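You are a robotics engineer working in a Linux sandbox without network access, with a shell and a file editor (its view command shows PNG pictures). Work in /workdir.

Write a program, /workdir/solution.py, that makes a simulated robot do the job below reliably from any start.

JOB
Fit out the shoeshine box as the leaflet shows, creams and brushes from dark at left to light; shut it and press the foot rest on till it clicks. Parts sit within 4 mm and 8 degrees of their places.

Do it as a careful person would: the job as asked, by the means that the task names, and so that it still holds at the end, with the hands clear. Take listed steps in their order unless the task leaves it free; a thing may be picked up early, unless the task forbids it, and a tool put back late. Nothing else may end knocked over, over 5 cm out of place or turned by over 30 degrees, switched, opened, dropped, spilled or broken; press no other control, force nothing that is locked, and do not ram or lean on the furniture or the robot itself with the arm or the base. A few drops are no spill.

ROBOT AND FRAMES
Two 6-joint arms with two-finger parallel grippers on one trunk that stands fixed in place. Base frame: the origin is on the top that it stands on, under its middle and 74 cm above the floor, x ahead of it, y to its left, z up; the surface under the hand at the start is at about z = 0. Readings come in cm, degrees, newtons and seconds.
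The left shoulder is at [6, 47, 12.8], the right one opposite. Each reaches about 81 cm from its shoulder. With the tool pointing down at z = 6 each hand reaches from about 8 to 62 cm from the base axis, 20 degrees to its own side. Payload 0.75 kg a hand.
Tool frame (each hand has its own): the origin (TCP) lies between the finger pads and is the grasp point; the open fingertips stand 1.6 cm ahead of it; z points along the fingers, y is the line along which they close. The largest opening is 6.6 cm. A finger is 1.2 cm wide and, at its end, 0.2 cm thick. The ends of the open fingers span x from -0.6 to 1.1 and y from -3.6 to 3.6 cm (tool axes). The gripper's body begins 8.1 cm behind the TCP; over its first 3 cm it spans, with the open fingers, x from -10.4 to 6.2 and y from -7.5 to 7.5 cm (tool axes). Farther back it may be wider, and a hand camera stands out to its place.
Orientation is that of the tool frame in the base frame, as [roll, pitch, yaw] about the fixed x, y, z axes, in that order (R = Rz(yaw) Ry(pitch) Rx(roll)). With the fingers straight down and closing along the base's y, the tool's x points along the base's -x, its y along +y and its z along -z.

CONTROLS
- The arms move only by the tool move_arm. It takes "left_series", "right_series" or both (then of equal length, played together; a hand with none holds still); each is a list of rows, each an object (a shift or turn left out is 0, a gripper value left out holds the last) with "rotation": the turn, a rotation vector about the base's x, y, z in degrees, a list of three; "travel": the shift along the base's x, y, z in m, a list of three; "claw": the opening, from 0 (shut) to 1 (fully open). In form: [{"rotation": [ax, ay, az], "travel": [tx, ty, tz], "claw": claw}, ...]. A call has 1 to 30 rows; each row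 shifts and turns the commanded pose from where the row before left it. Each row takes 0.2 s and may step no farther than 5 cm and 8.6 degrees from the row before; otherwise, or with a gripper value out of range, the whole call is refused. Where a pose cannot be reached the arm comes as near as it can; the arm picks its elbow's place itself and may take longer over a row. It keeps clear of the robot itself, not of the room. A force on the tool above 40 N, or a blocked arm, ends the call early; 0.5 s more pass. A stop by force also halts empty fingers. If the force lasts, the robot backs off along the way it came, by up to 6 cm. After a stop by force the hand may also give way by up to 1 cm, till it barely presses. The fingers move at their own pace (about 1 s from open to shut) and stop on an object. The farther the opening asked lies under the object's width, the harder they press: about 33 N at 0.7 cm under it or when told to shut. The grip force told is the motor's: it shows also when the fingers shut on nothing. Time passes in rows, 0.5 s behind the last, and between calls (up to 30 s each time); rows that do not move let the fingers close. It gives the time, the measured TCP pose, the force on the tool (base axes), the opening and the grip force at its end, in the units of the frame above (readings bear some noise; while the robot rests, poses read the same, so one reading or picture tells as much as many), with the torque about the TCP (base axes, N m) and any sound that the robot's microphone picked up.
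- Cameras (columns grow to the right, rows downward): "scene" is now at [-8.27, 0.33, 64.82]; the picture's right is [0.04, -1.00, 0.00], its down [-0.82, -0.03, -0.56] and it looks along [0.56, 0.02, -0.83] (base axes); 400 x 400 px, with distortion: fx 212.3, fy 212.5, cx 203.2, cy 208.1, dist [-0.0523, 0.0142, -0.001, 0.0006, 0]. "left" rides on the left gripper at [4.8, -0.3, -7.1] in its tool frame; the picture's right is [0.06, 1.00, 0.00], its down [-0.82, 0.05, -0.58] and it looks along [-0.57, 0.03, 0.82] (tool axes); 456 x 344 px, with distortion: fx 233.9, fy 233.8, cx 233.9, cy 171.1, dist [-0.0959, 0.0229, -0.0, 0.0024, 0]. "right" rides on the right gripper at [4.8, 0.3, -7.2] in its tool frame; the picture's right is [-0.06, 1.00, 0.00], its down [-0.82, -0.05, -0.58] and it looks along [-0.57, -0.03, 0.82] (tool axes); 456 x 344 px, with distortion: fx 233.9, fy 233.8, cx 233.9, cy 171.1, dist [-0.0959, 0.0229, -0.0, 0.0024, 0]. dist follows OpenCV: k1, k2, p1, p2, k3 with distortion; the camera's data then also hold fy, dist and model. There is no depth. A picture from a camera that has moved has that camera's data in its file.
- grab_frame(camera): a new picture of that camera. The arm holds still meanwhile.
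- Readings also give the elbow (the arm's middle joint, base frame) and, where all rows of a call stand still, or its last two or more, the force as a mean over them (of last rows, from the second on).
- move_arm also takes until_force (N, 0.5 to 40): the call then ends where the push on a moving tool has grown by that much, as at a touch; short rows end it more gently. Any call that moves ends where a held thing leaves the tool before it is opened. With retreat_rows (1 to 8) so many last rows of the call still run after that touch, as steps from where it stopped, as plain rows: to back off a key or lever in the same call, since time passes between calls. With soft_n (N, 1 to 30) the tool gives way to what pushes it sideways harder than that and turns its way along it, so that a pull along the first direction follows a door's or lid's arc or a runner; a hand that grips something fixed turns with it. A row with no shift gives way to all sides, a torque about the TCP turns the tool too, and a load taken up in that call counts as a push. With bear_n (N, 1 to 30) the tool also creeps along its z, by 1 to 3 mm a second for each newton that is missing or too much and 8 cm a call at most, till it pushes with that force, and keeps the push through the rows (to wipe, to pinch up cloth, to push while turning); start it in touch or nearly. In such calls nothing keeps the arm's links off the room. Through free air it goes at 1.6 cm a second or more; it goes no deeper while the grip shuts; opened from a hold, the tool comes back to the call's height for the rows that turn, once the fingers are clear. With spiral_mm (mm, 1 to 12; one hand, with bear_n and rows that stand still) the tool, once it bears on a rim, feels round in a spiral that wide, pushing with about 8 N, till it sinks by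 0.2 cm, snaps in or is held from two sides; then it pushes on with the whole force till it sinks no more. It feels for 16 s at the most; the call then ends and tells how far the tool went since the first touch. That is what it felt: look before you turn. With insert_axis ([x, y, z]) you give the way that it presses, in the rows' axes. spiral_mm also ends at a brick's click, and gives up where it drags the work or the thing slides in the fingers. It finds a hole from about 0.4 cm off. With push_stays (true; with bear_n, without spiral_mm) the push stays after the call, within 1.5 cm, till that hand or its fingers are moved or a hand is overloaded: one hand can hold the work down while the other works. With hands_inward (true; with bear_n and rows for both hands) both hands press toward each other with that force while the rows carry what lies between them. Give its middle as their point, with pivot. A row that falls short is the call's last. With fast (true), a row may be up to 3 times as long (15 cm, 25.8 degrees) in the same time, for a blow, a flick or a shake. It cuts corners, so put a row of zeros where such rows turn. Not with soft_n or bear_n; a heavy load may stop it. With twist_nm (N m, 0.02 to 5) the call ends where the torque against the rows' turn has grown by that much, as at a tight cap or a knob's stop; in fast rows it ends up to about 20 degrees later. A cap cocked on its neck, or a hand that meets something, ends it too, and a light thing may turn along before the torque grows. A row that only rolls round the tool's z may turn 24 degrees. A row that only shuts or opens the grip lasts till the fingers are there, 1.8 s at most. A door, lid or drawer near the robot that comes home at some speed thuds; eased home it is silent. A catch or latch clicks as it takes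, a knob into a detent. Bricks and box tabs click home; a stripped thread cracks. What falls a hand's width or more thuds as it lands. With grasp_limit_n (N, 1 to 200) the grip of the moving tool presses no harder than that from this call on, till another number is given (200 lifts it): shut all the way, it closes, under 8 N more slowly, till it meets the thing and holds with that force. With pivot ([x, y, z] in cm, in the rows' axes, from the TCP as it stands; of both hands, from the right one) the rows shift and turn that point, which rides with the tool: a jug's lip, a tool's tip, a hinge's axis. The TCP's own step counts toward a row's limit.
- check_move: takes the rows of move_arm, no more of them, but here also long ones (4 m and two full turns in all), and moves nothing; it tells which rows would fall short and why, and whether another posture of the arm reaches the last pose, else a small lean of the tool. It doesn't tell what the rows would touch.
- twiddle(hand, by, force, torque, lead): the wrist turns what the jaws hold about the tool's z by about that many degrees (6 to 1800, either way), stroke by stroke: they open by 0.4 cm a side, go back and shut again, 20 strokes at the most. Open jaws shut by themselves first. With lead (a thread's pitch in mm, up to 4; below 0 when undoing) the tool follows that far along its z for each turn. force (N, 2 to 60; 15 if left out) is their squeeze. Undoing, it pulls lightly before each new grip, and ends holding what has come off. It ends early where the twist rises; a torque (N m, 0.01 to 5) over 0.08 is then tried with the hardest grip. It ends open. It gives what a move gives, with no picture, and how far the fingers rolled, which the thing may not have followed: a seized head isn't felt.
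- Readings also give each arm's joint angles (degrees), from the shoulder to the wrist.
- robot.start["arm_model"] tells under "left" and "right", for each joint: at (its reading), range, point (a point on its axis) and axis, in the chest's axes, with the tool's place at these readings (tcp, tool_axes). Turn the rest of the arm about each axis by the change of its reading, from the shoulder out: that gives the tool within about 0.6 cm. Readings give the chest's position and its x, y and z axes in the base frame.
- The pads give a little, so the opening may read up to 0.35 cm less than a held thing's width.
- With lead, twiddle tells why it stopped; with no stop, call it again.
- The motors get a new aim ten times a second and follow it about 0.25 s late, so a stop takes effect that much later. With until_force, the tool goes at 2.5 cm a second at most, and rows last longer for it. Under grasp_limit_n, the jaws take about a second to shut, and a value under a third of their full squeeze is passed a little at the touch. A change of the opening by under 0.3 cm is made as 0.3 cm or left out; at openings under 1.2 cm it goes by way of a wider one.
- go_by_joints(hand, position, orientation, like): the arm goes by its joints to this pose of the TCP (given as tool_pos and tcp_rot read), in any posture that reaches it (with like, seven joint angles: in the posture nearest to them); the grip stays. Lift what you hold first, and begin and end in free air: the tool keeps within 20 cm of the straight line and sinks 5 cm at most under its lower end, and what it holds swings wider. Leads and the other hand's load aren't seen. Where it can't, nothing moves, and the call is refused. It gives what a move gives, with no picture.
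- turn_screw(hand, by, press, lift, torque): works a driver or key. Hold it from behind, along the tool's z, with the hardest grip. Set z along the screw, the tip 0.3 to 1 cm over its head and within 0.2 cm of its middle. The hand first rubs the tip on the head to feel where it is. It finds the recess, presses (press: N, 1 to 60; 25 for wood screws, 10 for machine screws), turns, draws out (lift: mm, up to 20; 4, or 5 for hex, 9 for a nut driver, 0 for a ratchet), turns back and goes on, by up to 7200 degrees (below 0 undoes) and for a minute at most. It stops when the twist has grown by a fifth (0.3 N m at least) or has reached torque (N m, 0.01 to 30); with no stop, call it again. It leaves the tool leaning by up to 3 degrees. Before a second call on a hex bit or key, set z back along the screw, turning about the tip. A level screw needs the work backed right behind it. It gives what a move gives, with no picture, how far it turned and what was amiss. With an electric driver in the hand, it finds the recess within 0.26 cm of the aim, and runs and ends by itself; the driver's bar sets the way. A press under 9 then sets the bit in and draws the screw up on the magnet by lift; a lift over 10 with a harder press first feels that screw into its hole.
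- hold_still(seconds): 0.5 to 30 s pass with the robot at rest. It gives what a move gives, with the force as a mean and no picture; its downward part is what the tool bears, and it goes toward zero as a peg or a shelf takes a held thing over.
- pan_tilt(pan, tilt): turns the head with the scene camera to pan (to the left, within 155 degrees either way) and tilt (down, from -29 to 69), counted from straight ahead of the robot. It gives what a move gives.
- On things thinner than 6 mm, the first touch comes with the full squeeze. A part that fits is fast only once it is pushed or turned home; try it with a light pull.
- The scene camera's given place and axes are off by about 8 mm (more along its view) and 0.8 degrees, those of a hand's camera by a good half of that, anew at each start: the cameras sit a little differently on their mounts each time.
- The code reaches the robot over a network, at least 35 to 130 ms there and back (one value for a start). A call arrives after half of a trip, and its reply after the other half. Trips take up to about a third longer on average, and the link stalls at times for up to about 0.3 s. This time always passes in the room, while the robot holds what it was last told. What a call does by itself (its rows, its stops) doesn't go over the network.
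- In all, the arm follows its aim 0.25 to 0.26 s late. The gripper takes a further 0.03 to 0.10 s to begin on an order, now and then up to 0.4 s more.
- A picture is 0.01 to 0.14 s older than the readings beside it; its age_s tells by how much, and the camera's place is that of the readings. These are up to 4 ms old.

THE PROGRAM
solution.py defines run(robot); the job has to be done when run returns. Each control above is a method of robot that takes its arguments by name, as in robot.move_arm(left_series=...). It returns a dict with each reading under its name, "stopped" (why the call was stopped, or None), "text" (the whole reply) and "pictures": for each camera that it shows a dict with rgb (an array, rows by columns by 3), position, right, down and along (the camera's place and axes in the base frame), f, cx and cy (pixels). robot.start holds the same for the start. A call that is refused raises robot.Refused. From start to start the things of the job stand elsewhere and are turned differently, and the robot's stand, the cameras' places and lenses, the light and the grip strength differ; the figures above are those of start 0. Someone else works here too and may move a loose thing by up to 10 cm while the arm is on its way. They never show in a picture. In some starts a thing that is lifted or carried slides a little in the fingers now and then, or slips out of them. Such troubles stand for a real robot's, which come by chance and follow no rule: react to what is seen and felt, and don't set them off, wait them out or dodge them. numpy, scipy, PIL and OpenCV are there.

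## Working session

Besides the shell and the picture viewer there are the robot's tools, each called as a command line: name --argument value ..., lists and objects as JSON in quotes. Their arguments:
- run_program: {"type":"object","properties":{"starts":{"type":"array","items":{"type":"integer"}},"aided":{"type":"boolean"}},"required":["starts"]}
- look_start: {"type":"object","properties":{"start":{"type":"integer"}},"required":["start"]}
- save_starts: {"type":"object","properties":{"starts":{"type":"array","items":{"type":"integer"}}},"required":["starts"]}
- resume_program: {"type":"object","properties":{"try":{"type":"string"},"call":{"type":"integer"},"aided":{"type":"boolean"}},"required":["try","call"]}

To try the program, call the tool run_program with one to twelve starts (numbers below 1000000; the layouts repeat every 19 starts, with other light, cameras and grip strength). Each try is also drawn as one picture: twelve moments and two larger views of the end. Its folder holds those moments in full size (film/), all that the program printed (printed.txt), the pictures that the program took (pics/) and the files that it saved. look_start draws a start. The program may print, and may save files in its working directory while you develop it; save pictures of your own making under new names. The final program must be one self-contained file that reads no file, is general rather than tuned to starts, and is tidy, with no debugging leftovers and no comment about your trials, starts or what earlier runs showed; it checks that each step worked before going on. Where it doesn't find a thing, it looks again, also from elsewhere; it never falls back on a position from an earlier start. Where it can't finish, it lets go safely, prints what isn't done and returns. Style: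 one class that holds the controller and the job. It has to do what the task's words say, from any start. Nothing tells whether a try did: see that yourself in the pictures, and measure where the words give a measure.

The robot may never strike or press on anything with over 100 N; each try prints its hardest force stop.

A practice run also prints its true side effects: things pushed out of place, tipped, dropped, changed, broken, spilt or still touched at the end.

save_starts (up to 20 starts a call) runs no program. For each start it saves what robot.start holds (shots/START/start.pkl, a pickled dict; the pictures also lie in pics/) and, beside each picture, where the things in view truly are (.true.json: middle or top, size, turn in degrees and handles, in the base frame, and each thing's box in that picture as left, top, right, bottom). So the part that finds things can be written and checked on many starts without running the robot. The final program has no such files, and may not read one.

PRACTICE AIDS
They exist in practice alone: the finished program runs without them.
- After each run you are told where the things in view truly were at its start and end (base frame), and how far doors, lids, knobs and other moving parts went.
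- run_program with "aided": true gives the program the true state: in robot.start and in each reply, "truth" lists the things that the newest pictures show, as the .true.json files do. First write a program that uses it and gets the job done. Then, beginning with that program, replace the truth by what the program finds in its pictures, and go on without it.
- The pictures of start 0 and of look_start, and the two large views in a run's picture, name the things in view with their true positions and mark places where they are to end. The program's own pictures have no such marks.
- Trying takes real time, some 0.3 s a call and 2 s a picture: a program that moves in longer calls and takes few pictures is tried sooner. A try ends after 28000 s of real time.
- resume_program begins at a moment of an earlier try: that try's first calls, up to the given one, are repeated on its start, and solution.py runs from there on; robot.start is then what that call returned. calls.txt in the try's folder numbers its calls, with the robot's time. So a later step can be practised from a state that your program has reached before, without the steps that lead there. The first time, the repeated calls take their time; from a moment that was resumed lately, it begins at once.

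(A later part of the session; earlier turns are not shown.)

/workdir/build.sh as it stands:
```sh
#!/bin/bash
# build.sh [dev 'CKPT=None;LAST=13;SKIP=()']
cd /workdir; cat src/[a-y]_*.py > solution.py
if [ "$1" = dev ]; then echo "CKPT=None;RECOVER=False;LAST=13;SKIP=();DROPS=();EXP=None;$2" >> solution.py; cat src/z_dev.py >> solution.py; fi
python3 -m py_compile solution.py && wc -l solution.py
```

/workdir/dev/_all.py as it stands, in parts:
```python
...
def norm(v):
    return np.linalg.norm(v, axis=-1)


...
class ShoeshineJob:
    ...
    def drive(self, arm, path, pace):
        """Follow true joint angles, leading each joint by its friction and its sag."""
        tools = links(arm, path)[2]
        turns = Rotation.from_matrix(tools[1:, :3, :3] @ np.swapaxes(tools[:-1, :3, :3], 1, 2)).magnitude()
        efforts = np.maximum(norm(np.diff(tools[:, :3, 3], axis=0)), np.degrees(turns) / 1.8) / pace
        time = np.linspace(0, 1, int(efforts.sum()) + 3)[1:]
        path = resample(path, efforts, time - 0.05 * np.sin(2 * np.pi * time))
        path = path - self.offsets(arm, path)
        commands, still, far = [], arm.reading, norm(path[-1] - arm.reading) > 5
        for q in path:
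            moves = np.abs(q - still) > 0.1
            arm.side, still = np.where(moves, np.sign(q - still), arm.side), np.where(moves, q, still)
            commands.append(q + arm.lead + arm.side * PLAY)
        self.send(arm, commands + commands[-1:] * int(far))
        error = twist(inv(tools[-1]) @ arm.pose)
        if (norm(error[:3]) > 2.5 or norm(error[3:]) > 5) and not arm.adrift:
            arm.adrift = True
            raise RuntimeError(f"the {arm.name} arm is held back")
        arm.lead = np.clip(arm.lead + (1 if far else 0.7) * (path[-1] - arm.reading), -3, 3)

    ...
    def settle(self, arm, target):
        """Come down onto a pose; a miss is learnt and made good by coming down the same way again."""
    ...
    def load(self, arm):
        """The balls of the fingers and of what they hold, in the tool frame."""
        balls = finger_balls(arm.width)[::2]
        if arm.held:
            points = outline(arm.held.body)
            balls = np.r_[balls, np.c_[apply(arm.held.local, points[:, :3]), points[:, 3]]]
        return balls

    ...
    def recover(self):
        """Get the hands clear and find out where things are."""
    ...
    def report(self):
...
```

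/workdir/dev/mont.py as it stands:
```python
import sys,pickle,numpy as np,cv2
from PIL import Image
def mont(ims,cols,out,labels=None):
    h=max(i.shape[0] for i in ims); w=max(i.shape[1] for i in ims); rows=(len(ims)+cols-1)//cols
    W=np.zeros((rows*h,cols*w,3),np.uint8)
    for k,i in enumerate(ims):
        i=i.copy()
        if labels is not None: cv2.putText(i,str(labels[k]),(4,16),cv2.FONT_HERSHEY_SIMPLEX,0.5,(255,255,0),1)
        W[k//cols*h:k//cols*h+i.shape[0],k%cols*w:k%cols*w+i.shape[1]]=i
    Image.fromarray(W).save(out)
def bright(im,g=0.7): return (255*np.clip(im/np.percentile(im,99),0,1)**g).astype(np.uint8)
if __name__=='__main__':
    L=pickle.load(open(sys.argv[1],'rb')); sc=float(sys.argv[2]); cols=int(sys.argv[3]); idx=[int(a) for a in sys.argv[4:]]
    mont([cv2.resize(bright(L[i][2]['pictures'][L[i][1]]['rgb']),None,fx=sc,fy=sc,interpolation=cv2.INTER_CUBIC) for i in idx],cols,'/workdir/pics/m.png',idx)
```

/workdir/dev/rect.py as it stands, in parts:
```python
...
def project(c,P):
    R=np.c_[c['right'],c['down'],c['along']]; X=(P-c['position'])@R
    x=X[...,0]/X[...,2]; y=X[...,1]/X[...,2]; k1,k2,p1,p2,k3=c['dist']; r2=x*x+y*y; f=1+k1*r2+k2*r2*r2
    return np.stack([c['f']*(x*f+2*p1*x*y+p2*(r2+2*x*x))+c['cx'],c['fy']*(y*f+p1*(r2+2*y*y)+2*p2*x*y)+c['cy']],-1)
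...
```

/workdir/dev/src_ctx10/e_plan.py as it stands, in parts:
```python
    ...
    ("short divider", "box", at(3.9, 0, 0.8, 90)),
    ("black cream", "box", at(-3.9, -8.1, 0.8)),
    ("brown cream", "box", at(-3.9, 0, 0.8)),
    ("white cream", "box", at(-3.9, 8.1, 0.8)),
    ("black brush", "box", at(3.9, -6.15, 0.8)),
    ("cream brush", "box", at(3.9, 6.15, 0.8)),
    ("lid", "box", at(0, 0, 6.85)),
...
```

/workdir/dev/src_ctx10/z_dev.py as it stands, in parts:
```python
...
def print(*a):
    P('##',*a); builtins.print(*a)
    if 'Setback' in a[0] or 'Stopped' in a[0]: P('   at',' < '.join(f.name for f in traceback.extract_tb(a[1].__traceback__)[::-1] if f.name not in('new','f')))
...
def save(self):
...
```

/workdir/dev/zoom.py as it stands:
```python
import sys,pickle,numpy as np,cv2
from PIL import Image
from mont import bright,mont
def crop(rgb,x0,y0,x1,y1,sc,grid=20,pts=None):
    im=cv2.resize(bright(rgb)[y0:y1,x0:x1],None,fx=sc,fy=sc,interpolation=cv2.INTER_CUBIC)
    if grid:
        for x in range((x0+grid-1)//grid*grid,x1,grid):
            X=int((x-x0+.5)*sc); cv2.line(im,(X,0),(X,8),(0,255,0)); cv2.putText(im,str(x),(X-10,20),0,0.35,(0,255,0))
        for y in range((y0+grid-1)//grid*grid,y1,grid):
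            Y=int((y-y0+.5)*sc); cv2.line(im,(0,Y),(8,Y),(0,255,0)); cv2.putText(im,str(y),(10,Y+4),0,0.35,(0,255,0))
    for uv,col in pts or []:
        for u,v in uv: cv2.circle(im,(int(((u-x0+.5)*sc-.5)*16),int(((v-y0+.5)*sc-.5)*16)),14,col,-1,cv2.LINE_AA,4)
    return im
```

```bash
cd /workdir && cat dev/s5.py dev/x3.py; python3 dev/s5.py 021; python3 dev/s5.py 019; python3 dev/x3.py 021;  python3 dev/x3.py 019
```

```text
# landing stats of jars/brushes: s5.py RUN
from rp import *
import re
for run in sys.argv[1:]:
  R=collections=None; rows={}
  for d in sorted(glob.glob(f'/workdir/runs/{run}_start*')):
    s=int(d.split('start')[1]); L=load(run,s); B=true_boxes(L); last=None; step=None; put=None
    for l in open(d+'/dev.txt'):
        if l.startswith('STEP'): step=int(l.split()[1])
        if l.startswith(' put'): put=l.split()[1][0]; pre=None; got=False
        m=re.match(r'\s+(nudge|glide|wiggle) (\d+) \[(.*?)\]',l)
        if m: pre=(int(m[2]),np.array(m[3].split(),float))
        m=re.match(r'  sits (\w+) (\S+) \[(.*?)\]',l)
        if m and put and step in range(4,9) and pre:
            k=STEPS[step][0]
            for e,b in zip(L,B):
                t=[t for t in e['truth'] or [] if t['name']==NAMES[k]]
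                if e['n']>pre[0] and t:
                    err=apply(inv(b@STEPS[step][2]),np.array(t[0]['centre']))[0][:2]
                    rows.setdefault(step,[]).append('%d%s pre(%5.2f %5.2f %4.2f) true(%5.2f %5.2f) est(%5.2f %5.2f) %s'%(s,put,*pre[1][:3],*err,*np.array(m[3].split(),float)[:2],'<<' if norm(err)>.33 else '')); break
            put=None
  for st in sorted(rows):
    print(STEPS[st][0]); r=rows[st]
    for i in range(0,len(r),2): print('  ',' | '.join(r[i:i+2]))
# true offsets of contents at last sight (box frame), and of the outer parts
from rp import *
run=sys.argv[1]
for d in sorted(glob.glob(f'/workdir/runs/{run}_start*')):
    s=int(d.split('start')[1]); L=load(run,s); Bs=true_boxes(L); last={}
    for e,B in zip(L,Bs):
        for t in e['truth'] or []:
            for st,(k,sup,pl) in enumerate(STEPS[:9]):
                if NAMES[k]==t['name']:
                    o=apply(inv(B@pl),np.array(t['centre']))[0]-SHAPES[k].centre
                    if norm(o)<2: last[st]=(o,(t['yaw']+45)%90-45 if 'cream' not in k.split()[1] else 0,t['tilt'])
    print(s,' '.join('%d(%.2f%s%s)'%(st,norm(o),' z%.1f'%o[2] if abs(o[2])>.06 else '',' y%d t%d'%(y,t) if abs(y)>2 or t>1 else '') for st,(o,y,t) in sorted(last.items())))
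black cream
   48r pre( 0.06 -0.04 0.62) true( 0.10  0.00) est( 0.15  0.06)  | 49r pre( 0.02 -0.06 0.11) true( 0.00  0.00) est(-0.09 -0.10) 
   50r pre( 0.08  0.13 0.67) true( 0.10  0.20) est( 0.04  0.16)  | 51r pre( 0.07  0.02 0.81) true( 0.00  0.00) est( 0.03  0.02) 
   52r pre( 0.03  0.11 1.25) true( 0.00  0.10) est( 0.06  0.09)  | 52r pre( 0.04  0.07 0.49) true( 0.00  0.10) est( 0.06  0.13) 
   53r pre(-0.01  0.05 0.07) true( 0.00  0.00) est(-0.02  0.06)  | 54r pre(-0.09 -0.06 0.08) true(-0.10  0.00) est(-0.06  0.01) 
   55r pre( 0.06 -0.08 0.45) true( 0.00  0.00) est( 0.02 -0.06) 
brown cream
   48l pre(-0.11 -0.03 0.13) true(-0.20  0.00) est(-0.17  0.02)  | 49l pre( 0.01 -0.02 0.24) true( 0.00  0.10) est( 0.00  0.09) 
   50l pre(-0.05 -0.04 0.18) true( 0.10  0.00) est( 0.02 -0.01)  | 51r pre(-0.05  0.05 0.10) true(-0.10  0.10) est(-0.07  0.05) 
   52l pre( 0.16  0.02 0.41) true( 0.10  0.10) est( 0.14  0.12)  | 53l pre( 0.09 -0.05 0.27) true( 0.20 -0.10) est( 0.13 -0.07) 
   54l pre(-0.04 -0.06 0.15) true( 0.00  0.00) est(-0.01  0.06)  | 55l pre( 0.00  0.03 0.26) true( 0.00  0.00) est( 0.03  0.07) 
white cream
   48l pre( 0.10  0.00 0.72) true( 0.10 -0.10) est( 0.10 -0.10)  | 49l pre( 0.06 -0.05 0.87) true( 0.20 -0.10) est( 0.18 -0.11) 
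   50l pre( 0.06 -0.06 0.67) true( 0.00 -0.10) est( 0.05 -0.10)  | 51l pre(-0.02  0.02 0.18) true( 0.00 -0.10) est( 0.02 -0.08) 
   52l pre(-0.14  0.00 0.15) true(-0.10  0.10) est(-0.10  0.02)  | 53l pre( 0.13 -0.09 0.21) true(-0.10 -0.10) est(-0.02 -0.12) 
   54l pre( 0.14  0.01 0.59) true( 0.10  0.00) est( 0.17  0.02)  | 55l pre( 0.04  0.02 0.74) true( 0.00  0.00) est( 0.07  0.06) 
black brush
   48r pre( 0.17 -0.03 0.81) true( 0.00  0.05) est(-0.04  0.18)  | 49r pre( 0.10 -0.01 1.20) true(-0.20 -0.15) est(-0.13 -0.03) 
   50r pre( 0.12 -0.05 0.98) true( 0.00  0.05) est(-0.02  0.06)  | 51r pre( 0.09  0.08 1.53) true( 0.00  0.05) est( 0.03  0.12) 
   52r pre( 0.09 -0.05 0.80) true( 0.00  0.05) est(-0.03  0.14)  | 53r pre( 0.07 -0.06 0.93) true(-0.10 -0.05) est(-0.09 -0.01) 
   54r pre( 0.23 -0.01 1.44) true( 0.00  0.25) est( 0.06  0.27)  | 55r pre( 0.13  0.02 1.41) true( 0.10  0.15) est( 0.09  0.17) 
cream brush
   48l pre( 0.05 -0.02 0.68) true( 0.00 -0.05) est(-0.00 -0.01)  | 49l pre( 0.18  0.04 1.23) true( 0.10  0.15) est( 0.07  0.18) 
   50l pre( 0.15 -0.05 1.29) true( 0.00  0.15) est(-0.00  0.10)  | 51r pre( 0.29  0.05 2.14) true( 0.30 -0.25) est( 0.26 -0.23) <<
   52l pre( 0.25  0.01 1.09) true( 0.00  0.15) est( 0.03  0.19)  | 53l pre(-0.01 -0.01 0.84) true(-0.20 -0.05) est(-0.18 -0.03) 
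   54l pre( 0.08  0.02 0.93) true(-0.10  0.15) est(-0.05  0.14)  | 55l pre( 0.07 -0.12 0.94) true(-0.10 -0.05) est(-0.08 -0.04) 
black cream
   18r pre( 0.17  0.11 0.67) true( 0.10  0.00) est( 0.11  0.03)  | 19r pre( 0.01 -0.06 0.59) true( 0.10 -0.10) est(-0.07 -0.11) 
   32r pre( 0.02  0.11 0.61) true( 0.00  0.20) est(-0.01  0.16)  | 40r pre(-0.07 -0.04 0.65) true( 0.00  0.10) est(-0.00  0.10) 
   41r pre(-0.01  0.08 0.09) true( 0.00  0.10) est(-0.04  0.06)  | 42r pre( 0.07 -0.05 0.25) true( 0.20  0.00) est( 0.08 -0.00) 
   43r pre( 0.00  0.01 0.09) true( 0.00  0.00) est(-0.04 -0.03)  | 44r pre(-0.01 -0.07 0.16) true( 0.00  0.00) est( 0.02 -0.06) 
brown cream
   18l pre( 0.07  0.05 0.30) true( 0.10  0.00) est( 0.15  0.05)  | 19l pre( 0.05  0.08 0.08) true( 0.20  0.10) est( 0.11  0.08) 
   32l pre(-0.02  0.08 0.51) true( 0.00  0.10) est(-0.04  0.08)  | 40l pre( 0.04  0.02 0.16) true( 0.10  0.00) est( 0.06  0.03) 
   41l pre( 0.17  0.30 0.50) true( 0.30  0.40) est( 0.26  0.44) << | 41r pre( 0.02  0.03 0.08) true( 0.00  0.10) est(-0.02  0.09) 
   42l pre( 0.23 -0.05 0.63) true( 0.20  0.00) est( 0.16  0.04)  | 43l pre( 0.07 -0.05 0.07) true( 0.00  0.00) est( 0.07 -0.05) 
   44l pre( 0.03 -0.06 0.25) true( 0.00 -0.10) est( 0.05 -0.08) 
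white cream
   18l pre(-0.09 -0.07 0.36) true(-0.10 -0.10) est(-0.10 -0.13)  | 19l pre( 0.03  0.06 0.04) true( 0.10 -0.10) est( 0.17 -0.01) 
   32l pre( 0.24 -0.16 0.70) true( 0.40 -0.20) est( 0.38 -0.20) << | 32l pre( 0.01 -0.10 0.68) true( 0.00 -0.20) est( 0.00 -0.19) 
   40l pre( 0.05  0.02 0.13) true( 0.10 -0.10) est( 0.14 -0.08)  | 41l pre(-0.04 -0.04 0.61) true( 0.00 -0.20) est( 0.04 -0.20) 
   42l pre( 0.01 -0.11 0.19) true( 0.00 -0.10) est( 0.03 -0.05)  | 43l pre(-0.04  0.02 0.12) true(-0.10 -0.10) est(-0.10 -0.07) 
   44l pre(-0.06  0.16 0.27) true(-0.10  0.00) est(-0.10  0.03) 
black brush
   18r pre( 0.07 -0.03 1.30) true(-0.10  0.05) est(-0.06  0.08)  | 19r pre( 0.07 -0.02 1.19) true(-0.10  0.05) est(-0.15  0.07) 
   32r pre( 0.10  0.00 1.19) true(-0.10 -0.05) est(-0.03  0.01)  | 40r pre( 0.13 -0.11 0.55) true( 0.00 -0.05) est( 0.03 -0.01) 
   41r pre( 0.14  0.00 1.08) true(-0.10  0.25) est(-0.08  0.24)  | 42r pre(-0.10 -0.03 0.92) true(-0.20  0.05) est(-0.23 -0.00) 
   43r pre( 0.05  0.06 0.76) true(-0.10  0.25) est(-0.23  0.28)  | 44r pre(-0.23  0.17 0.70) true(-0.40  0.35) est(-0.49  0.28) <<
cream brush
   18l pre(-0.17  0.09 0.85) true(-0.20  0.05) est(-0.19  0.10)  | 19l pre( 0.05  0.05 0.79) true( 0.00  0.15) est(-0.01  0.17) 
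   32l pre(-0.04 -0.05 0.80) true(-0.20 -0.05) est(-0.18 -0.04)  | 40l pre(-0.03  0.02 0.85) true( 0.00 -0.15) est(-0.01 -0.11) 
   41l pre( 0.05 -0.03 1.04) true( 0.00  0.05) est(-0.01  0.05)  | 42l pre( 0.09  0.12 0.44) true( 0.00  0.05) est(-0.03  0.08) 
   43l pre( 0.19 -0.05 1.24) true( 0.00 -0.15) est(-0.00 -0.10) 
48 0(0.00) 1(0.10) 2(0.00) 3(0.10) 4(0.10) 5(0.10) 6(0.14) 7(0.05) 8(0.05)
49 0(0.00) 1(0.00) 2(0.10) 3(0.10) 4(0.00) 5(0.10) 6(0.22) 7(0.18) 8(0.18)
50 0(0.00) 1(0.14) 2(0.00) 3(0.10) 4(0.22) 5(0.10) 6(0.10) 7(0.05) 8(0.15)
51 0(0.00) 1(0.10) 2(0.00) 3(0.00) 4(0.00) 5(0.14) 6(0.10) 7(0.05) 8(0.39)
52 0(0.10) 1(0.14) 2(0.10) 3(0.00) 4(0.10) 5(0.14) 6(0.14) 7(0.15) 8(0.15)
53 0(0.10) 1(0.00) 2(0.10) 3(0.00) 4(0.00) 5(0.22) 6(0.14) 7(0.11) 8(0.21)
54 0(0.10) 1(0.00) 2(0.10) 3(0.10) 4(0.10) 5(0.00) 6(0.10) 7(0.25) 8(0.18)
55 0(0.14) 1(0.00) 2(0.00) 3(0.00) 4(0.00) 5(0.00) 6(0.00) 7(0.18) 8(0.11)
18 0(0.00) 1(0.14) 2(0.10) 3(0.10) 4(0.10) 5(0.10) 6(0.14) 7(0.11) 8(0.21)
19 0(0.10) 1(0.14) 2(0.10) 3(0.14) 4(0.14) 5(0.20) 6(0.22) 7(0.11) 8(0.15)
32 0(0.00) 1(0.00) 2(0.00) 3(0.00) 4(0.20) 5(0.14) 6(0.22) 7(0.11) 8(0.21)
40 0(0.00) 1(0.00) 2(0.10) 3(0.00) 4(0.10) 5(0.10) 6(0.14) 7(0.05) 8(0.05)
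41 0(0.00) 1(0.00) 2(0.10) 3(0.00) 4(0.10) 5(0.10) 6(0.20) 7(0.27) 8(0.05)
42 0(0.00) 1(0.10) 2(0.00) 3(0.00) 4(0.10) 5(0.10) 6(0.14) 7(0.30) 8(0.11)
43 0(0.10) 1(0.00) 2(0.00) 3(0.00) 4(0.00) 5(0.00) 6(0.14) 7(0.36) 8(0.15)
44 0(0.00) 1(0.00) 2(0.10) 3(0.00) 4(0.10) 5(0.14) 6(0.00) 7(0.46)
```

```bash
cd /workdir && ls dev/*.py | tr '\n' ' '; grep -l "l1.png" dev/*.py; cat $(grep -l "l1.png" dev/*.py | head -1) | head -60; cat dev/lib.py | head -40
```

```text
dev/_all.py dev/c1.py dev/c2.py dev/c3.py dev/d1.py dev/d2.py dev/d3.py dev/dry.py dev/e1.py dev/ed.py dev/exp1.py dev/exp2.py dev/exp_head.py dev/f1.py dev/f2.py dev/f3.py dev/f4.py dev/f5.py dev/g1.py dev/g2.py dev/g3.py dev/head.py dev/j1.py dev/kin.py dev/l1.py dev/l2.py dev/l3.py dev/lib.py dev/mc.py dev/mont.py dev/p1.py dev/p2.py dev/p3.py dev/plot.py dev/pv.py dev/q1.py dev/q2.py dev/q3.py dev/q4.py dev/q5.py dev/q6.py dev/q7.py dev/q8.py dev/rect.py dev/rp.py dev/s1.py dev/s2.py dev/s3.py dev/s4.py dev/s5.py dev/sh.py dev/sum.py dev/t1.py dev/t2.py dev/t20.py dev/t21.py dev/t22.py dev/t3.py dev/t4.py dev/t5.py dev/t6.py dev/t7.py dev/v1.py dev/v2.py dev/v3.py dev/v4.py dev/view.py dev/vis.py dev/w1.py dev/w2.py dev/x1.py dev/x2.py dev/x3.py dev/z1.py dev/zoom.py dev/rect.py
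import pickle,numpy as np,cv2
from PIL import Image
def project(c,P):
    R=np.c_[c['right'],c['down'],c['along']]; X=(P-c['position'])@R
    x=X[...,0]/X[...,2]; y=X[...,1]/X[...,2]; k1,k2,p1,p2,k3=c['dist']; r2=x*x+y*y; f=1+k1*r2+k2*r2*r2
    return np.stack([c['f']*(x*f+2*p1*x*y+p2*(r2+2*x*x))+c['cx'],c['fy']*(y*f+p1*(r2+2*y*y)+2*p2*x*y)+c['cy']],-1)
if __name__=='__main__':
    L=pickle.load(open('../runs/005_start0/log.pkl','rb'))
    c0=np.array([22.5,5.4,13.2]); n=np.array([.885,-.093,.455]); u=np.array([.105,.995,0]); v=np.cross(n,u)
    cen=[(-15,7),(-15,-1.5),(-15,-10),(-5,-10),(-5,-1.5),(-5,7),(15,7),(15,-1.5),(15,-10),(5,-10),(5,-1.5),(5,7)]
    T={}
    for (tag,h,r),(a,b) in zip(L,cen):
        c=r['pictures'][h]
        U,V=np.meshgrid(np.linspace(a-7,a+7,560),np.linspace(b+6,b-6,480))
        px=project(c,c0+U[...,None]*u+V[...,None]*v).astype(np.float32)
        im=cv2.remap(c['rgb'],px[...,0],px[...,1],cv2.INTER_CUBIC)
        T[a,b]=(255*np.clip(im/np.percentile(im,95),0,1)**0.7).astype(np.uint8)
    Image.fromarray(np.vstack([np.hstack([T[-15,7],T[-5,7],T[5,7]]),np.hstack([T[15,7],T[-15,-1.5],T[-5,-1.5]])])).save('../pics/l1.png')
    Image.fromarray(np.vstack([np.hstack([T[5,-1.5],T[15,-1.5],T[-15,-10]]),np.hstack([T[-5,-10],T[5,-10],T[15,-10]])])).save('../pics/l2.png')
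import sys,pickle,json,time,glob,os
_src=''.join(open(f).read() for f in sorted(glob.glob('/workdir/src/[a-y]_*.py')))
open('/workdir/dev/_all.py','w').write(_src)
exec(compile(_src,'/workdir/dev/_all.py','exec'))
from zoom import crop
from mont import mont
np.set_printoptions(precision=2,suppress=True,linewidth=220)
def start(s): return pickle.load(open(f'/workdir/shots/{s}/start.pkl','rb'))
def truth(s): return json.load(open(f'/workdir/shots/{s}/pics/000_scene.true.json'))['things']
LAYOUT=[('table',0,0,0,0),('board',50.5,3.85,0,0),('box',47,-.5,.9,0),('lid',50.5,-29.8,.9,90),('long divider',63,-1,.9,0),('short divider',39,21,.9,90),('short divider',39,26,.9,90),('short divider',39,31,.9,90),('black cream',49,30.5,.9,0),('brown cream',49,38.5,.9,0),('white cream',49,22.5,.9,0),('black brush',63.2,37.5,.9,0),('cream brush',56,37.5,.9,0),('dauber',56.5,21,.9,0),('dauber',56.5,27,.9,0),('shoe horn',39,39,.9,0),('foot rest',63.3,23.1,.9,0)]
def leaflet(s):
    t=[t for t in truth(s) if 'leaflet' in t['name']][0]; return at(*t['centre'][:2],0,t['yaw']-90)
def layout(s): return [(k,at(*v)) for k,*v in LAYOUT]+[('leaflet',leaflet(s))]
def draw(rgb,fits,box=None,sc=1):
    pts=[]
    for f in fits:
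        if f is not None: e=f.edges; pts+=[(e.pixel[e.found>0.4],(0,255,0)),(e.pixel[e.found<=0.4],(255,0,255))]
    return crop(rgb,*(box or (0,0,rgb.shape[1],rgb.shape[0])),sc,0,pts)
```

```bash
cd /workdir/dev && cat > lf1.py <<'EOF'
from rect import *
L=pickle.load(open('../runs/005_start0/log.pkl','rb'))
c0=np.array([22.5,5.4,13.2]); n=np.array([.885,-.093,.455]); u=np.array([.105,.995,0]); v=np.cross(n,u)
cen=[(-15,7),(-15,-1.5),(-15,-10),(-5,-10),(-5,-1.5),(-5,7),(15,7),(15,-1.5),(15,-10),(5,-10),(5,-1.5),(5,7)]
for (tag,h,r),(a,b) in zip(L,cen):
    c=r['pictures'][h]
    print((a,b),h,np.round((c['position']-c0)@n,1))
    U,V=np.meshgrid(np.linspace(a-6,a+6,1440),np.linspace(b+4,b-4.5,1020))
    px=project(c,c0+U[...,None]*u+V[...,None]*v).astype(np.float32)
    im=cv2.remap(c['rgb'],px[...,0],px[...,1],cv2.INTER_CUBIC)
    Image.fromarray((255*np.clip(im/np.percentile(im,95),0,1)**0.9).astype(np.uint8)).save(f'../pics/panel_{a}_{b}.png')
EOF
python3 lf1.py
```

```text
(-15, 7) right 13.9
(-15, -1.5) right 13.8
(-15, -10) right 13.7
(-5, -10) right 14.2
(-5, -1.5) right 13.6
(-5, 7) right 13.5
(15, 7) left 13.9
(15, -1.5) left 13.7
(15, -10) left 13.5
(5, -10) left 13.6
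(5, -1.5) left 13.7
(5, 7) left 13.8
```

View /workdir/pics/panel_-15_-1.5.png

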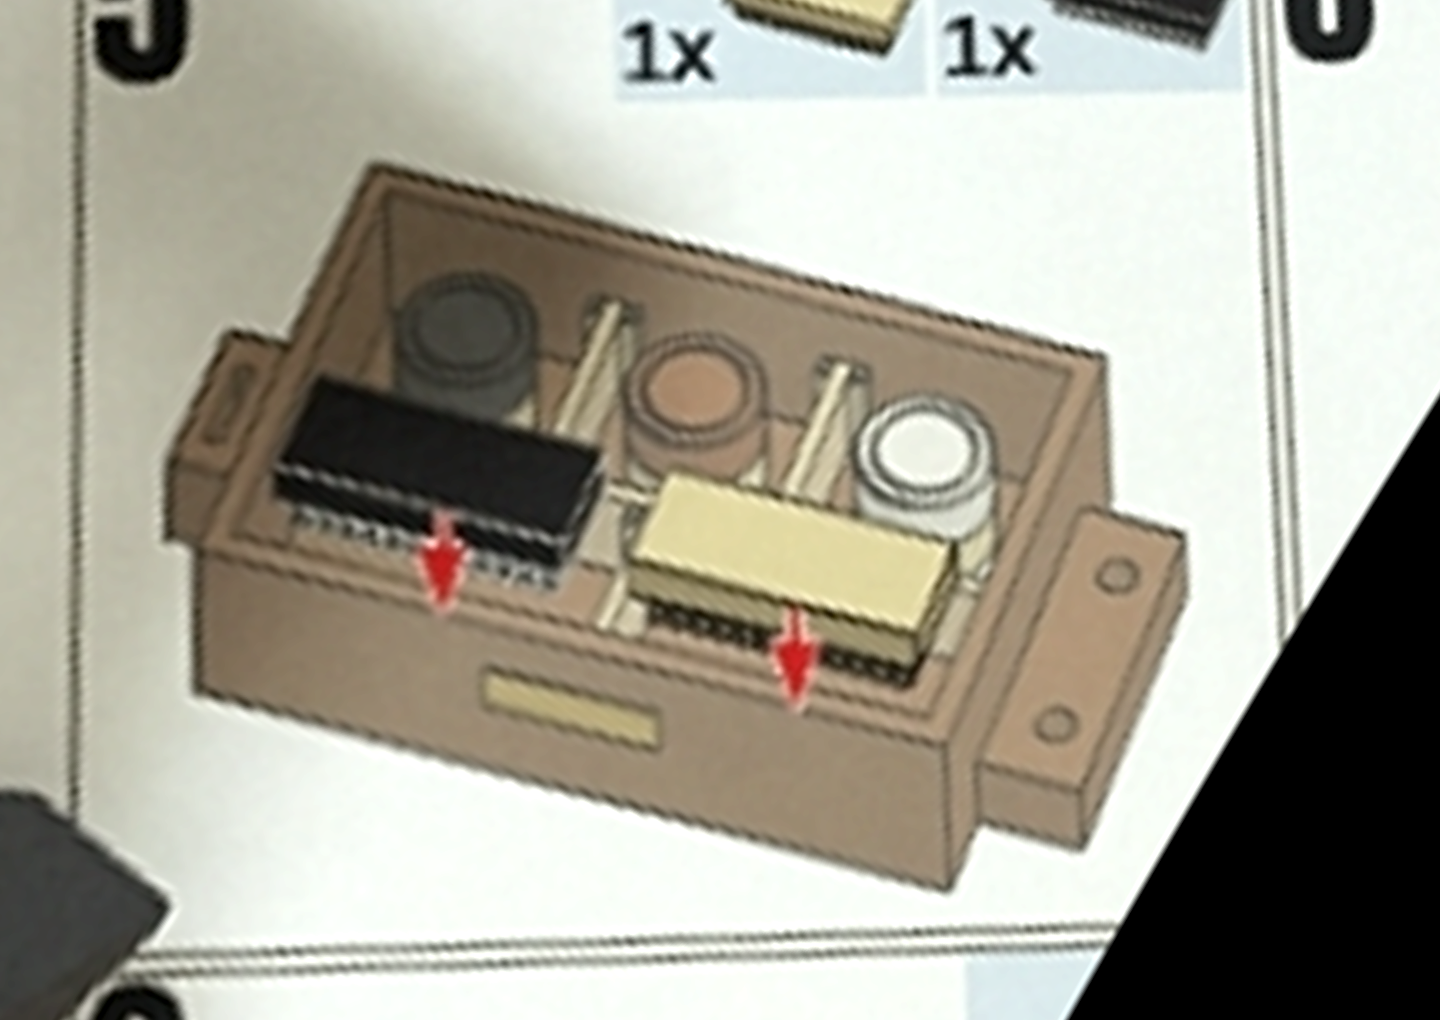

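```bash
cd /workdir/dev && cat > lf2.py <<'EOF'
import numpy as np,cv2
from scipy.optimize import least_squares
from scipy.ndimage import map_coordinates,gaussian_filter
np.set_printoptions(precision=2,suppress=True)
im=cv2.imread('../pics/panel_-15_-1.5.png'); g=np.log(gaussian_filter(im.mean(2),1.5)+20); ridge=gaussian_filter(g,6)-g
pts=[((-8.4,-12.9,7.4),(372,163)),((-8.4,12.9,7.4),(1106,355)),((8.4,-12.9,7.4),(197,547)),((8.4,12.9,7.4),(947,740)),((8.4,-12.9,0),(198,692)),((8.4,12.9,0),(950,890)),((-3.2,14.9,3),(1117,576)),((3.2,14.9,3),(1056,724)),((-5.5,16.5,3),(1185,533)),((5.5,16.5,3),(1081,791)),((5.5,16.5,0),(1083,851)),((-2.8,-15.9,4),(226,331)),((2.8,-15.9,4),(167,456))]
X=np.array([p for p,_ in pts]); U=np.array([u for _,u in pts],float)
def proj(p,X):
    h=np.c_[X,np.ones(len(X))]; a=h@p[:8].reshape(2,4).T
    return (a-[700,500])/(1+(a-[700,500])@p[8:10]*1e-5)[:,None]+[700,500]
p=least_squares(lambda p:(proj(p,X)-U).ravel(),np.zeros(10)).x; print(p,(proj(p,X)-U).round(1).tolist())
def line(a,b,n=30): a,b=np.array(a,float),np.array(b,float); return a+np.linspace(.08,.92,n)[:,None]*(b-a),np.tile(b-a,(n,1))
def circ(c,r,n=40,a0=0,a1=360): t=np.radians(np.linspace(a0,a1,n,endpoint=False)); return np.array(c)+r*np.c_[np.cos(t),np.sin(t),0*t],np.c_[-np.sin(t),np.cos(t),0*t]
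def cat(L): return np.vstack([l[0] for l in L]),np.vstack([l[1] for l in L])
def meas(p,S,reach=7):
    u=proj(p,S[0]); t=proj(p,S[0]+1e-3*S[1])-u; t/=np.linalg.norm(t,axis=1)[:,None]; n=t[:,::-1]*[1,-1]; o=np.arange(-reach,reach+.01,.25)
    q=u[:,None]+o[:,None]*n[:,None]; r=map_coordinates(ridge,[q[...,1],q[...,0]],order=1); return u+o[r.argmax(1)][:,None]*n,n
def rect(x,y,z): return [line((-x,-y,z),(-x,y,z)),line((x,-y,z),(x,y,z)),line((-x,-y,z),(x,-y,z)),line((-x,y,z),(x,y,z))]
S=cat(rect(8.4,12.9,7.4)+rect(7.5,12,7.4)+[line((8.4,-12.9,0),(8.4,12.9,0)),line((8.4,12.9,0),(8.4,12.9,7.4),15),line((8.4,-12.9,0),(8.4,-12.9,7.4),15),line((-5.5,16.5,3),(5.5,16.5,3)),line((-7.5,-12,7.4),(-7.5,-12,3),10)])
for k in range(4):
    m,n=meas(p,S); res=least_squares(lambda p:((proj(p,S[0])-m)*n).sum(1),p,loss='cauchy'); p=res.x
print(p,[np.median(x).round(1) for x in np.split(res.fun,np.cumsum([30]*9+[15,15,30]))])
out=im.copy()
def show(S,c=(0,255,0)):
    for u in proj(p,S[0]): cv2.circle(out,tuple(np.round(u).astype(int).tolist()),1,c,-1)
show(S)
for y in (-8.1,0,8.1):
    v=np.array([-3.9,y,1.6]); f=lambda v:circ((v[0],v[1],6.0),v[2])
    for k in range(5):
        m,n=meas(p,f(v),6); res=least_squares(lambda v:((proj(p,f(v)[0])-m)*n).sum(1),v,loss='cauchy'); v=res.x
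    print('jar',v,np.abs(res.fun).mean()); show(f(v),(255,0,255))
for y in (-6.15,6.15):
    f=lambda v:cat([(a+[3.9,v[0],v[1]],b) for a,b in rect(v[2],v[3],0)])
    z=least_squares(lambda v:proj(p,np.array([[3.9,v[0],v[1]]]))[0]-((442,450) if y<0 else (794,551)),[y,9]).x
    v=np.r_[z,2,5]
    for k in range(5):
        m,n=meas(p,f(v),7); res=least_squares(lambda v:((proj(p,f(v)[0])-m)*n).sum(1),v,loss='cauchy'); v=res.x
    print('brush',z,v,np.abs(res.fun).mean()); show(f(v),(255,0,255))
for y in(-4,4): show(cat([(a+[-3.9,y,4.8],b) for a,b in rect(3.5,.3,0)]),(255,255,0))
cv2.imwrite('../pics/m.png',out[130:920,140:1220])
EOF
python3 lf2.py
```

```text
[ -9.87  28.82  -0.28 657.78  22.99   7.6  -19.61 594.24   1.13  -4.31] [[-1.4, -1.3], [-0.1, 0.6], [0.3, -2.4], [-0.6, 2.2], [-1.8, -0.0], [0.0, 0.8], [0.3, -1.0], [0.7, -0.5], [-0.2, 1.2], [0.2, -1.4], [0.0, -1.2], [1.1, -0.1], [1.6, 3.2]]
[ -9.91  28.82  -0.41 657.4   23.09   7.66 -18.69 590.97   0.44  -4.23] [np.float64(0.6), np.float64(0.5), np.float64(-0.2), np.float64(-0.3), np.float64(-0.8), np.float64(-0.7), np.float64(0.0), np.float64(0.2), np.float64(0.2), np.float64(-0.5), np.float64(0.5), np.float64(-0.1), np.float64(0.6)]
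jar [-3.94 -7.98  1.69] 0.8134529178520097
jar [-3.94  0.04  1.7 ] 0.5486958046823369
jar [-3.91  8.02  1.68] 0.6244595594231014
brush [-6.   9.9] [-5.85 10.41  2.24  4.73] 1.8605213279487463
brush [6.21 9.51] [6.11 9.47 2.04 5.04] 1.4023798994324221
```

View /workdir/pics/m.png

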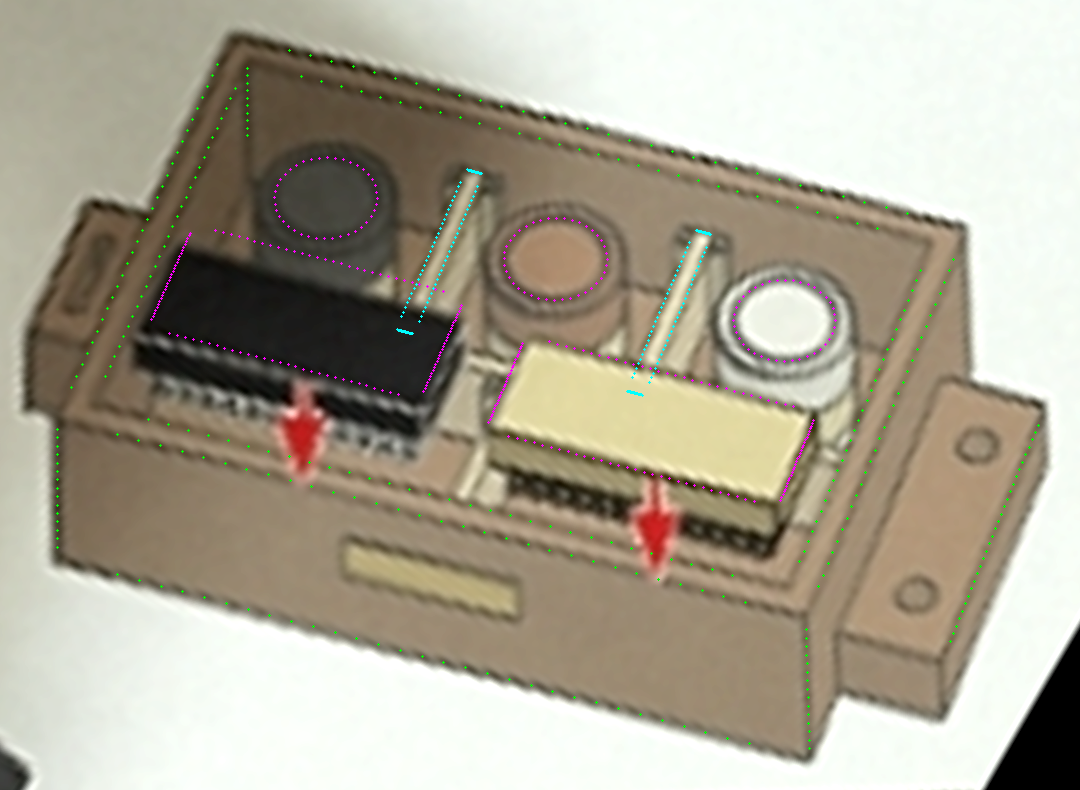

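```bash
cd /workdir/dev && cat >> lf2.py <<'EOF'
f=im.astype(float); red=np.clip(f[...,2]-1.0*f[...,1]-90,0,None)
for u,v in((442,565),(795,660)):
    w=red[v-70:v+70,u-40:u+40]; yy,xx=np.mgrid[v-70:v+70,u-40:u+40]; c=np.array([(w*xx).sum(),(w*yy).sum()])/w.sum()
    print('arrow',c,least_squares(lambda q:proj(p,np.array([[3.9,q[0],q[1]]]))[0]-c,[0,4]).x)
EOF
python3 lf2.py | tail -2
```

```text
arrow [441.69 566.13] [-6.06  3.68]
arrow [795.07 660.74] [6.15 3.66]
```

View /workdir/pics/panel_-5_-1.5.png

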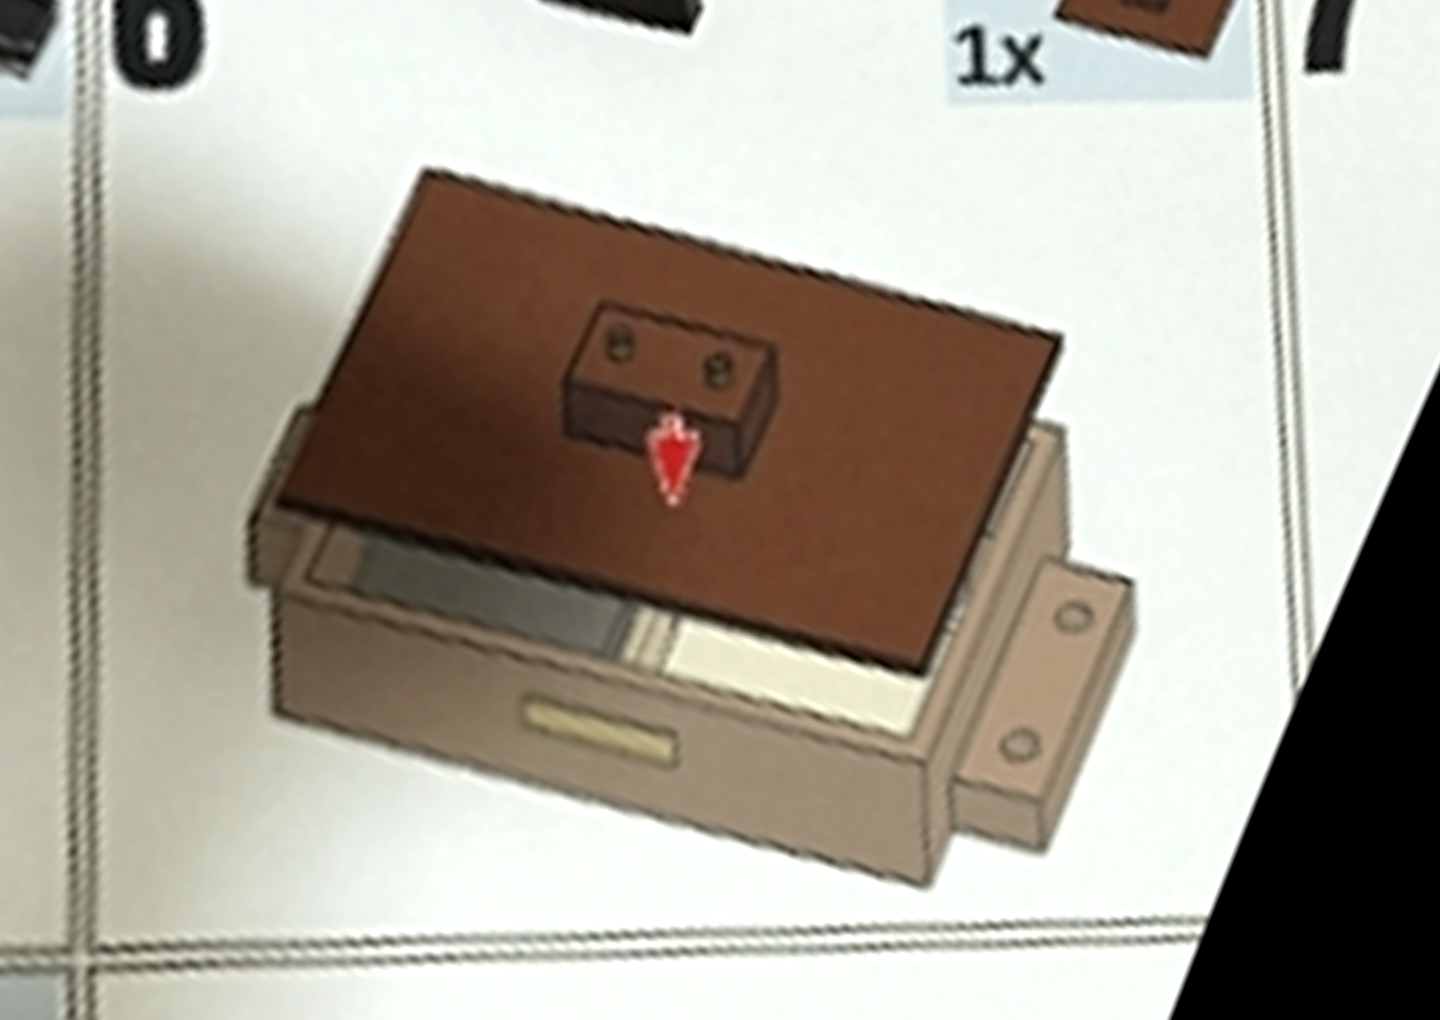

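```bash
cd /workdir && sed -i 's/at(-3.9, -8.1, 0.8)/at(-3.9, -8, 0.8)/; s/at(-3.9, 8.1, 0.8)/at(-3.9, 8, 0.8)/; s/at(3.9, -6.15, 0.8)/at(3.9, -6.1, 0.8)/; s/at(3.9, 6.15, 0.8)/at(3.9, 6.1, 0.8)/' src/e_plan.py && grep -n '"box", at' src/e_plan.py
./build.sh dev && (cd dev && timeout 550 python3 dry.py 3 2>&1 | tail -22); df -h /workdir | tail -1; du -sh runs
```

```text
50:    ("long divider", "box", at(0, 0, 0.8)),
51:    ("short divider", "box", at(-3.9, -4, 0.8, 90)),
52:    ("short divider", "box", at(-3.9, 4, 0.8, 90)),
53:    ("short divider", "box", at(3.9, 0, 0.8, 90)),
54:    ("black cream", "box", at(-3.9, -8, 0.8)),
55:    ("brown cream", "box", at(-3.9, 0, 0.8)),
56:    ("white cream", "box", at(-3.9, 8, 0.8)),
57:    ("black brush", "box", at(3.9, -6.1, 0.8)),
58:    ("cream brush", "box", at(3.9, 6.1, 0.8)),
59:    ("lid", "box", at(0, 0, 6.85)),
61:    ("dauber", "box", at(-3.2, 14.9, 0.8)),
62:    ("dauber", "box", at(3.2, 14.9, 0.8)),
63:    ("shoe horn", "box", at(0, -14.85, 0.8)),
2418 solution.py
3  0:RL(5.2) 1:LRLR(7.9) 2:L(0.5 d1.5) 3:LR(5.6 d1.5) 4:LRLR(8.5) 5:L(0.8) 6:L(0.8) 7:LR(4.7 d0.7) 8:L(1.4 d0.7) 9:R(0.0) 10:L(2.1) 11:L(0.2) 12:L(0.2) 13:LR(3.9) | arm 2.7@5 palm 1.2@3 t 756 pics 177 cpu 38
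/dev/vda        252G  4.8G   77G   6% /
3.2G	runs
```

```bash
cd /workdir/dev && cat dry.py | head -70; (timeout 550 python3 dry.py 0 5 9 2>&1 | tail -3) & (timeout 550 python3 dry.py 12 14 16 2>&1 | tail -3); wait; for s in 48 49 50 51 52 53 54 55; do awk '/^STEP/{printf " %s:",$2} /^ holds/{printf "%s",toupper(substr($3,1,1))} END{print ""}' ../runs/021_start$s/dev.txt; done
```

```text
# dry.py STARTS... : planning only, with true poses and a perfect robot. env V=1 verbose
exec(open('/workdir/dev/lib.py').read())
V=os.environ.get('V'); JIT=float(os.environ.get('JIT',0))
class Fake:
    class Refused(Exception): pass
    def __init__(s,n):
        s.start=start(n); s.T={h:tool_reading(s.start,h) for h in HANDS}; s.w={h:6.61 for h in HANDS}; s.t=0; s.n=0; s.hold=0
    def out(s):
        s.t+=.5; s.n+=1; o=dict(stopped=None,text='')
        for h in HANDS: o.update({h+'_tcp_rot':Rotation.from_matrix(s.T[h][:3,:3]).as_euler('xyz',degrees=True),h+'_tool_pos':s.T[h][:3,3],h+'_gripper_width':s.w[h],h+'_joint angles':[1]*7})
        return o
    def go_by_joints(s,hand,position,orientation,like):
        s.T[hand]=pose(Rotation.from_euler('xyz',orientation,degrees=True).as_matrix(),position); return s.out()
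    def pan_tilt(s,**k): return s.out()
    def move_arm(s,**k):
        for h in HANDS:
            for r in k.get(h+'_series',[]):
                s.t+=.2; s.T[h]=pose(motion(np.r_[0,0,0,r.get('rotation',[0,0,0])])[:3,:3]@s.T[h][:3,:3],s.T[h][:3,3]+100*np.array(r.get('travel',[0,0,0])))
                if 'claw' in r: s.w[h]=r['claw']*6.61 or s.hold
        return s.out()
PLAY=PLAY*0+1e-6
def desc(T): return 'p%s z%s'%(T[:3,3].round(1),T[:3,2].round(2))
class Dry(ShoeshineJob):
    def look(s,eye,last=None,keen=False):
        s.pics+=1
        for t in s.things: t.quality=.7
    def survey(s):
        r=np.random.default_rng(s.n)
        for k,T in sorted(layout(s.n)[1:],key=lambda e:e[0]!='board'):
            T=T@at(*r.normal(size=2)*JIT,0,r.normal()*JIT*2)
            s.add_thing(k,SHAPES[k],T,np.zeros((6,6))).sure=True
            if k in STANDS: s.add_thing('stand',STANDS[k],T,np.zeros((6,6)))
        s.surveyed=True
    def take_stock(s):
        for t in s.nodes:
            if getattr(t,'lost',0): s.add_thing(t.kind,t.body,None,None); t.parent,t.local=None,t.was; t.sure=True
        for t in s.things: t.sure=True
    def forget(s,t): t.was=s.place_of(t); t.was[2,3]=.9; super().forget(t)
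    def take_hold(s,p):
        s.robot.hold=p.width; s.out+=p.arm.name[0].upper(); s.costs.append(p.cost)
        if V: print('  take',p.arm.name,'%.2f'%p.cost,desc(s.place_of(p.thing)@p.tool),solve(p.arm,s.place_of(p.thing)@p.tool).round())
        return super().take_hold(p)
    def feel_in(s,t,step,rel): s.glide(t.parent,s.aim(t,step,rel,HANDLING[t.kind].gate+1.5)); s.glide(t.parent,s.aim(t,step,rel,rel[2,3])); return True
    def let_go(s,t,step,rel):
        if V: print('  put',t.parent.name,twist(rel),desc(t.parent.pose),t.parent.angles.round())
        s.out+='(%.1f%s)'%(s.costs[0],'' if rel[2,3]<.35 else ' d%.1f'%rel[2,3]); super().let_go(t,step,rel); t.local=STEPS[step][2]
    def press(s,*a): s.robot.hold=0; s.pressing=True; super().press(*a); s.clicked=True; s.pressing=False
    def do_step(s,step):
        s.out+=' %d:'%step; s.costs=[]; s.now=step
        if V: print('STEP',step)
        super().do_step(step)
    def send(s,arm,commands):
        if s.surveyed and not s.pressing:
            u,f,t=links(arm,np.array(commands)); B=s.bodies(arm.held)
            r=arm_clearance(B,u,f).min(); p=clearance(B,t,PALM_BALLS,3).min()
            if r<s.room[0]: s.room[:2]=r,s.now
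            if p<s.room[2]: s.room[2:]=p,s.now
        super().send(arm,commands)
    def watch_posts(s,*a):
        r=super().watch_posts(*a)
        if len(r)<3: s.out+='!w%d'%len(r)
        return r
_p=print
for n in map(int,sys.argv[1:]):
    j=Dry(Fake(n)); j.n=n; j.out=''; j.pics=0; j.room=[9,0,9,0]; j.now=0; j.pressing=False; t0=time.time()
    def print(*a):
        if V: _p(*a)
        elif 'Setback' in a[0]: j.out+='['+str(a[1])[:22]+']'
        elif 'Not' in a[0]: j.out+=' FAIL'
    j.run(); _p(n,j.out,'| arm %.1f@%d palm %.1f@%d'%tuple(j.room),'t',round(j.robot.t),'pics',j.pics,'cpu',round(time.time()-t0),flush=True)
0  0:RL(5.2) 1:LRLR(7.9) 2:L(0.2) 3:LR(4.1 d1.5) 4:LRLR(8.5) 5:L(0.7) 6:L(0.8) 7:LR(4.6 d0.7) 8:L(1.4 d0.7) 9:R(0.0) 10:L(2.1) 11:L(0.2) 12:L(0.2) 13:LR(3.9) | arm 2.7@2 palm 1.2@3 t 773 pics 177 cpu 64
5  0:RL(5.2) 1:LRLR(7.9) 2:L(0.2) 3:LR(4.0 d1.5) 4:LRLR(8.5) 5:L(0.7) 6:L(0.8) 7:LR(4.7 d0.7) 8:L(1.4 d0.7) 9:R(0.0) 10:L(2.1) 11:L(0.2) 12:L(0.2) 13:LR(3.9) | arm 2.7@2 palm 1.2@3 t 775 pics 177 cpu 33
9  0:RL(5.2) 1:LRLR(7.9) 2:L(0.0) 3:L(1.1 d1.5) 4:LRLR(8.5) 5:L(0.4) 6:L(0.8) 7:LR(4.7 d0.7) 8:L(1.4 d0.7) 9:R(0.0) 10:L(2.1) 11:L(0.2) 12:L(0.2) 13:LR!w2(3.9) | arm 2.3@3 palm 1.3@10 t 727 pics 173 cpu 33
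12  0:RL(5.2) 1:LRLR(7.9) 2:L(0.2) 3:LR(5.6 d1.5) 4:LRLR(8.5) 5:L(0.7) 6:L(0.8) 7:LR(4.7 d0.7) 8:L(1.4 d0.7) 9:R(0.0) 10:L(2.1) 11:L(0.2) 12:L(0.2) 13:LR(3.9) | arm 2.5@2 palm 1.2@3 t 757 pics 177 cpu 66
14  0:RL(5.2) 1:LRLR(7.9) 2:L(0.1) 3:LR(4.0 d1.5) 4:LRLR(8.5) 5:L(0.7) 6:L(0.8) 7:LR(4.7 d0.7) 8:L(1.4 d0.7) 9:R(0.0) 10:L(2.1) 11:L(0.2) 12:L(0.2) 13:LR(3.9) | arm 2.9@2 palm 1.2@3 t 770 pics 177 cpu 33
16  0:RL(5.2) 1:LRLR(7.9) 2:L(0.1) 3:LR(4.0 d1.5) 4:LRLR(8.5) 5:L(0.7) 6:L(0.8) 7:LR(4.7 d0.7) 8:L(1.4 d0.7) 9:R(0.0) 10:L(2.1) 11:L(0.2) 12:L(0.2) 13:LR(3.9) | arm 2.9@2 palm 1.2@3 t 766 pics 177 cpu 33
 0:RL 1:LRLR 2:L 3:L 4:LRL 4:R 5:L 6:L 7:LR 8:L 9:R 10:L 10:L 11:L 12:L 13:LR
 0:RL 1:LRLR 2:L 3:LR 4:LRLR 5:L 6:L 7:LR 8:L 8: 9:R 10:L 11:L 12:L 13:LR
 0:RL 1:LRLR 2:L 3:LR 4:LRLR 5:L 6:L 7:LR 8:L 9:R 10:L 11:L 12:L 13:LR
 0:R 1:LRLR 2:L 3:LR 4:LRLR 5:LRL 5:R 6:L 7:LR 8:LR 8: 9:R 10:L 11:L 12:L 13:LR
 0:RL 1:LRLR 2:L 3:LRLR 4:LRLR 5: 5:L 6:L 7:LR 8:L 4: 4:R 9:R 10:L 11:L 12:L 13:LR
 0:RL 1:LR 2:L 3:L 4:LRLR 5:L 6:L 7:LR 8:L 9:R 10:L 11:L 12:L 13:LRLR
 0:RL 1:LRLR 2:L 3:LR 4:LRLR 5:L 6:L 7:LR 8:L 9:R 10:L 11:L 12:L 13:LR
 0:RL 1:LRLR 2:L 3:L 4:LRLR 5:L 6:L 7: 7:LR 8:L 0: 9:R 10:L 10:L 10:L 11:L 12:L 13:LR
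```

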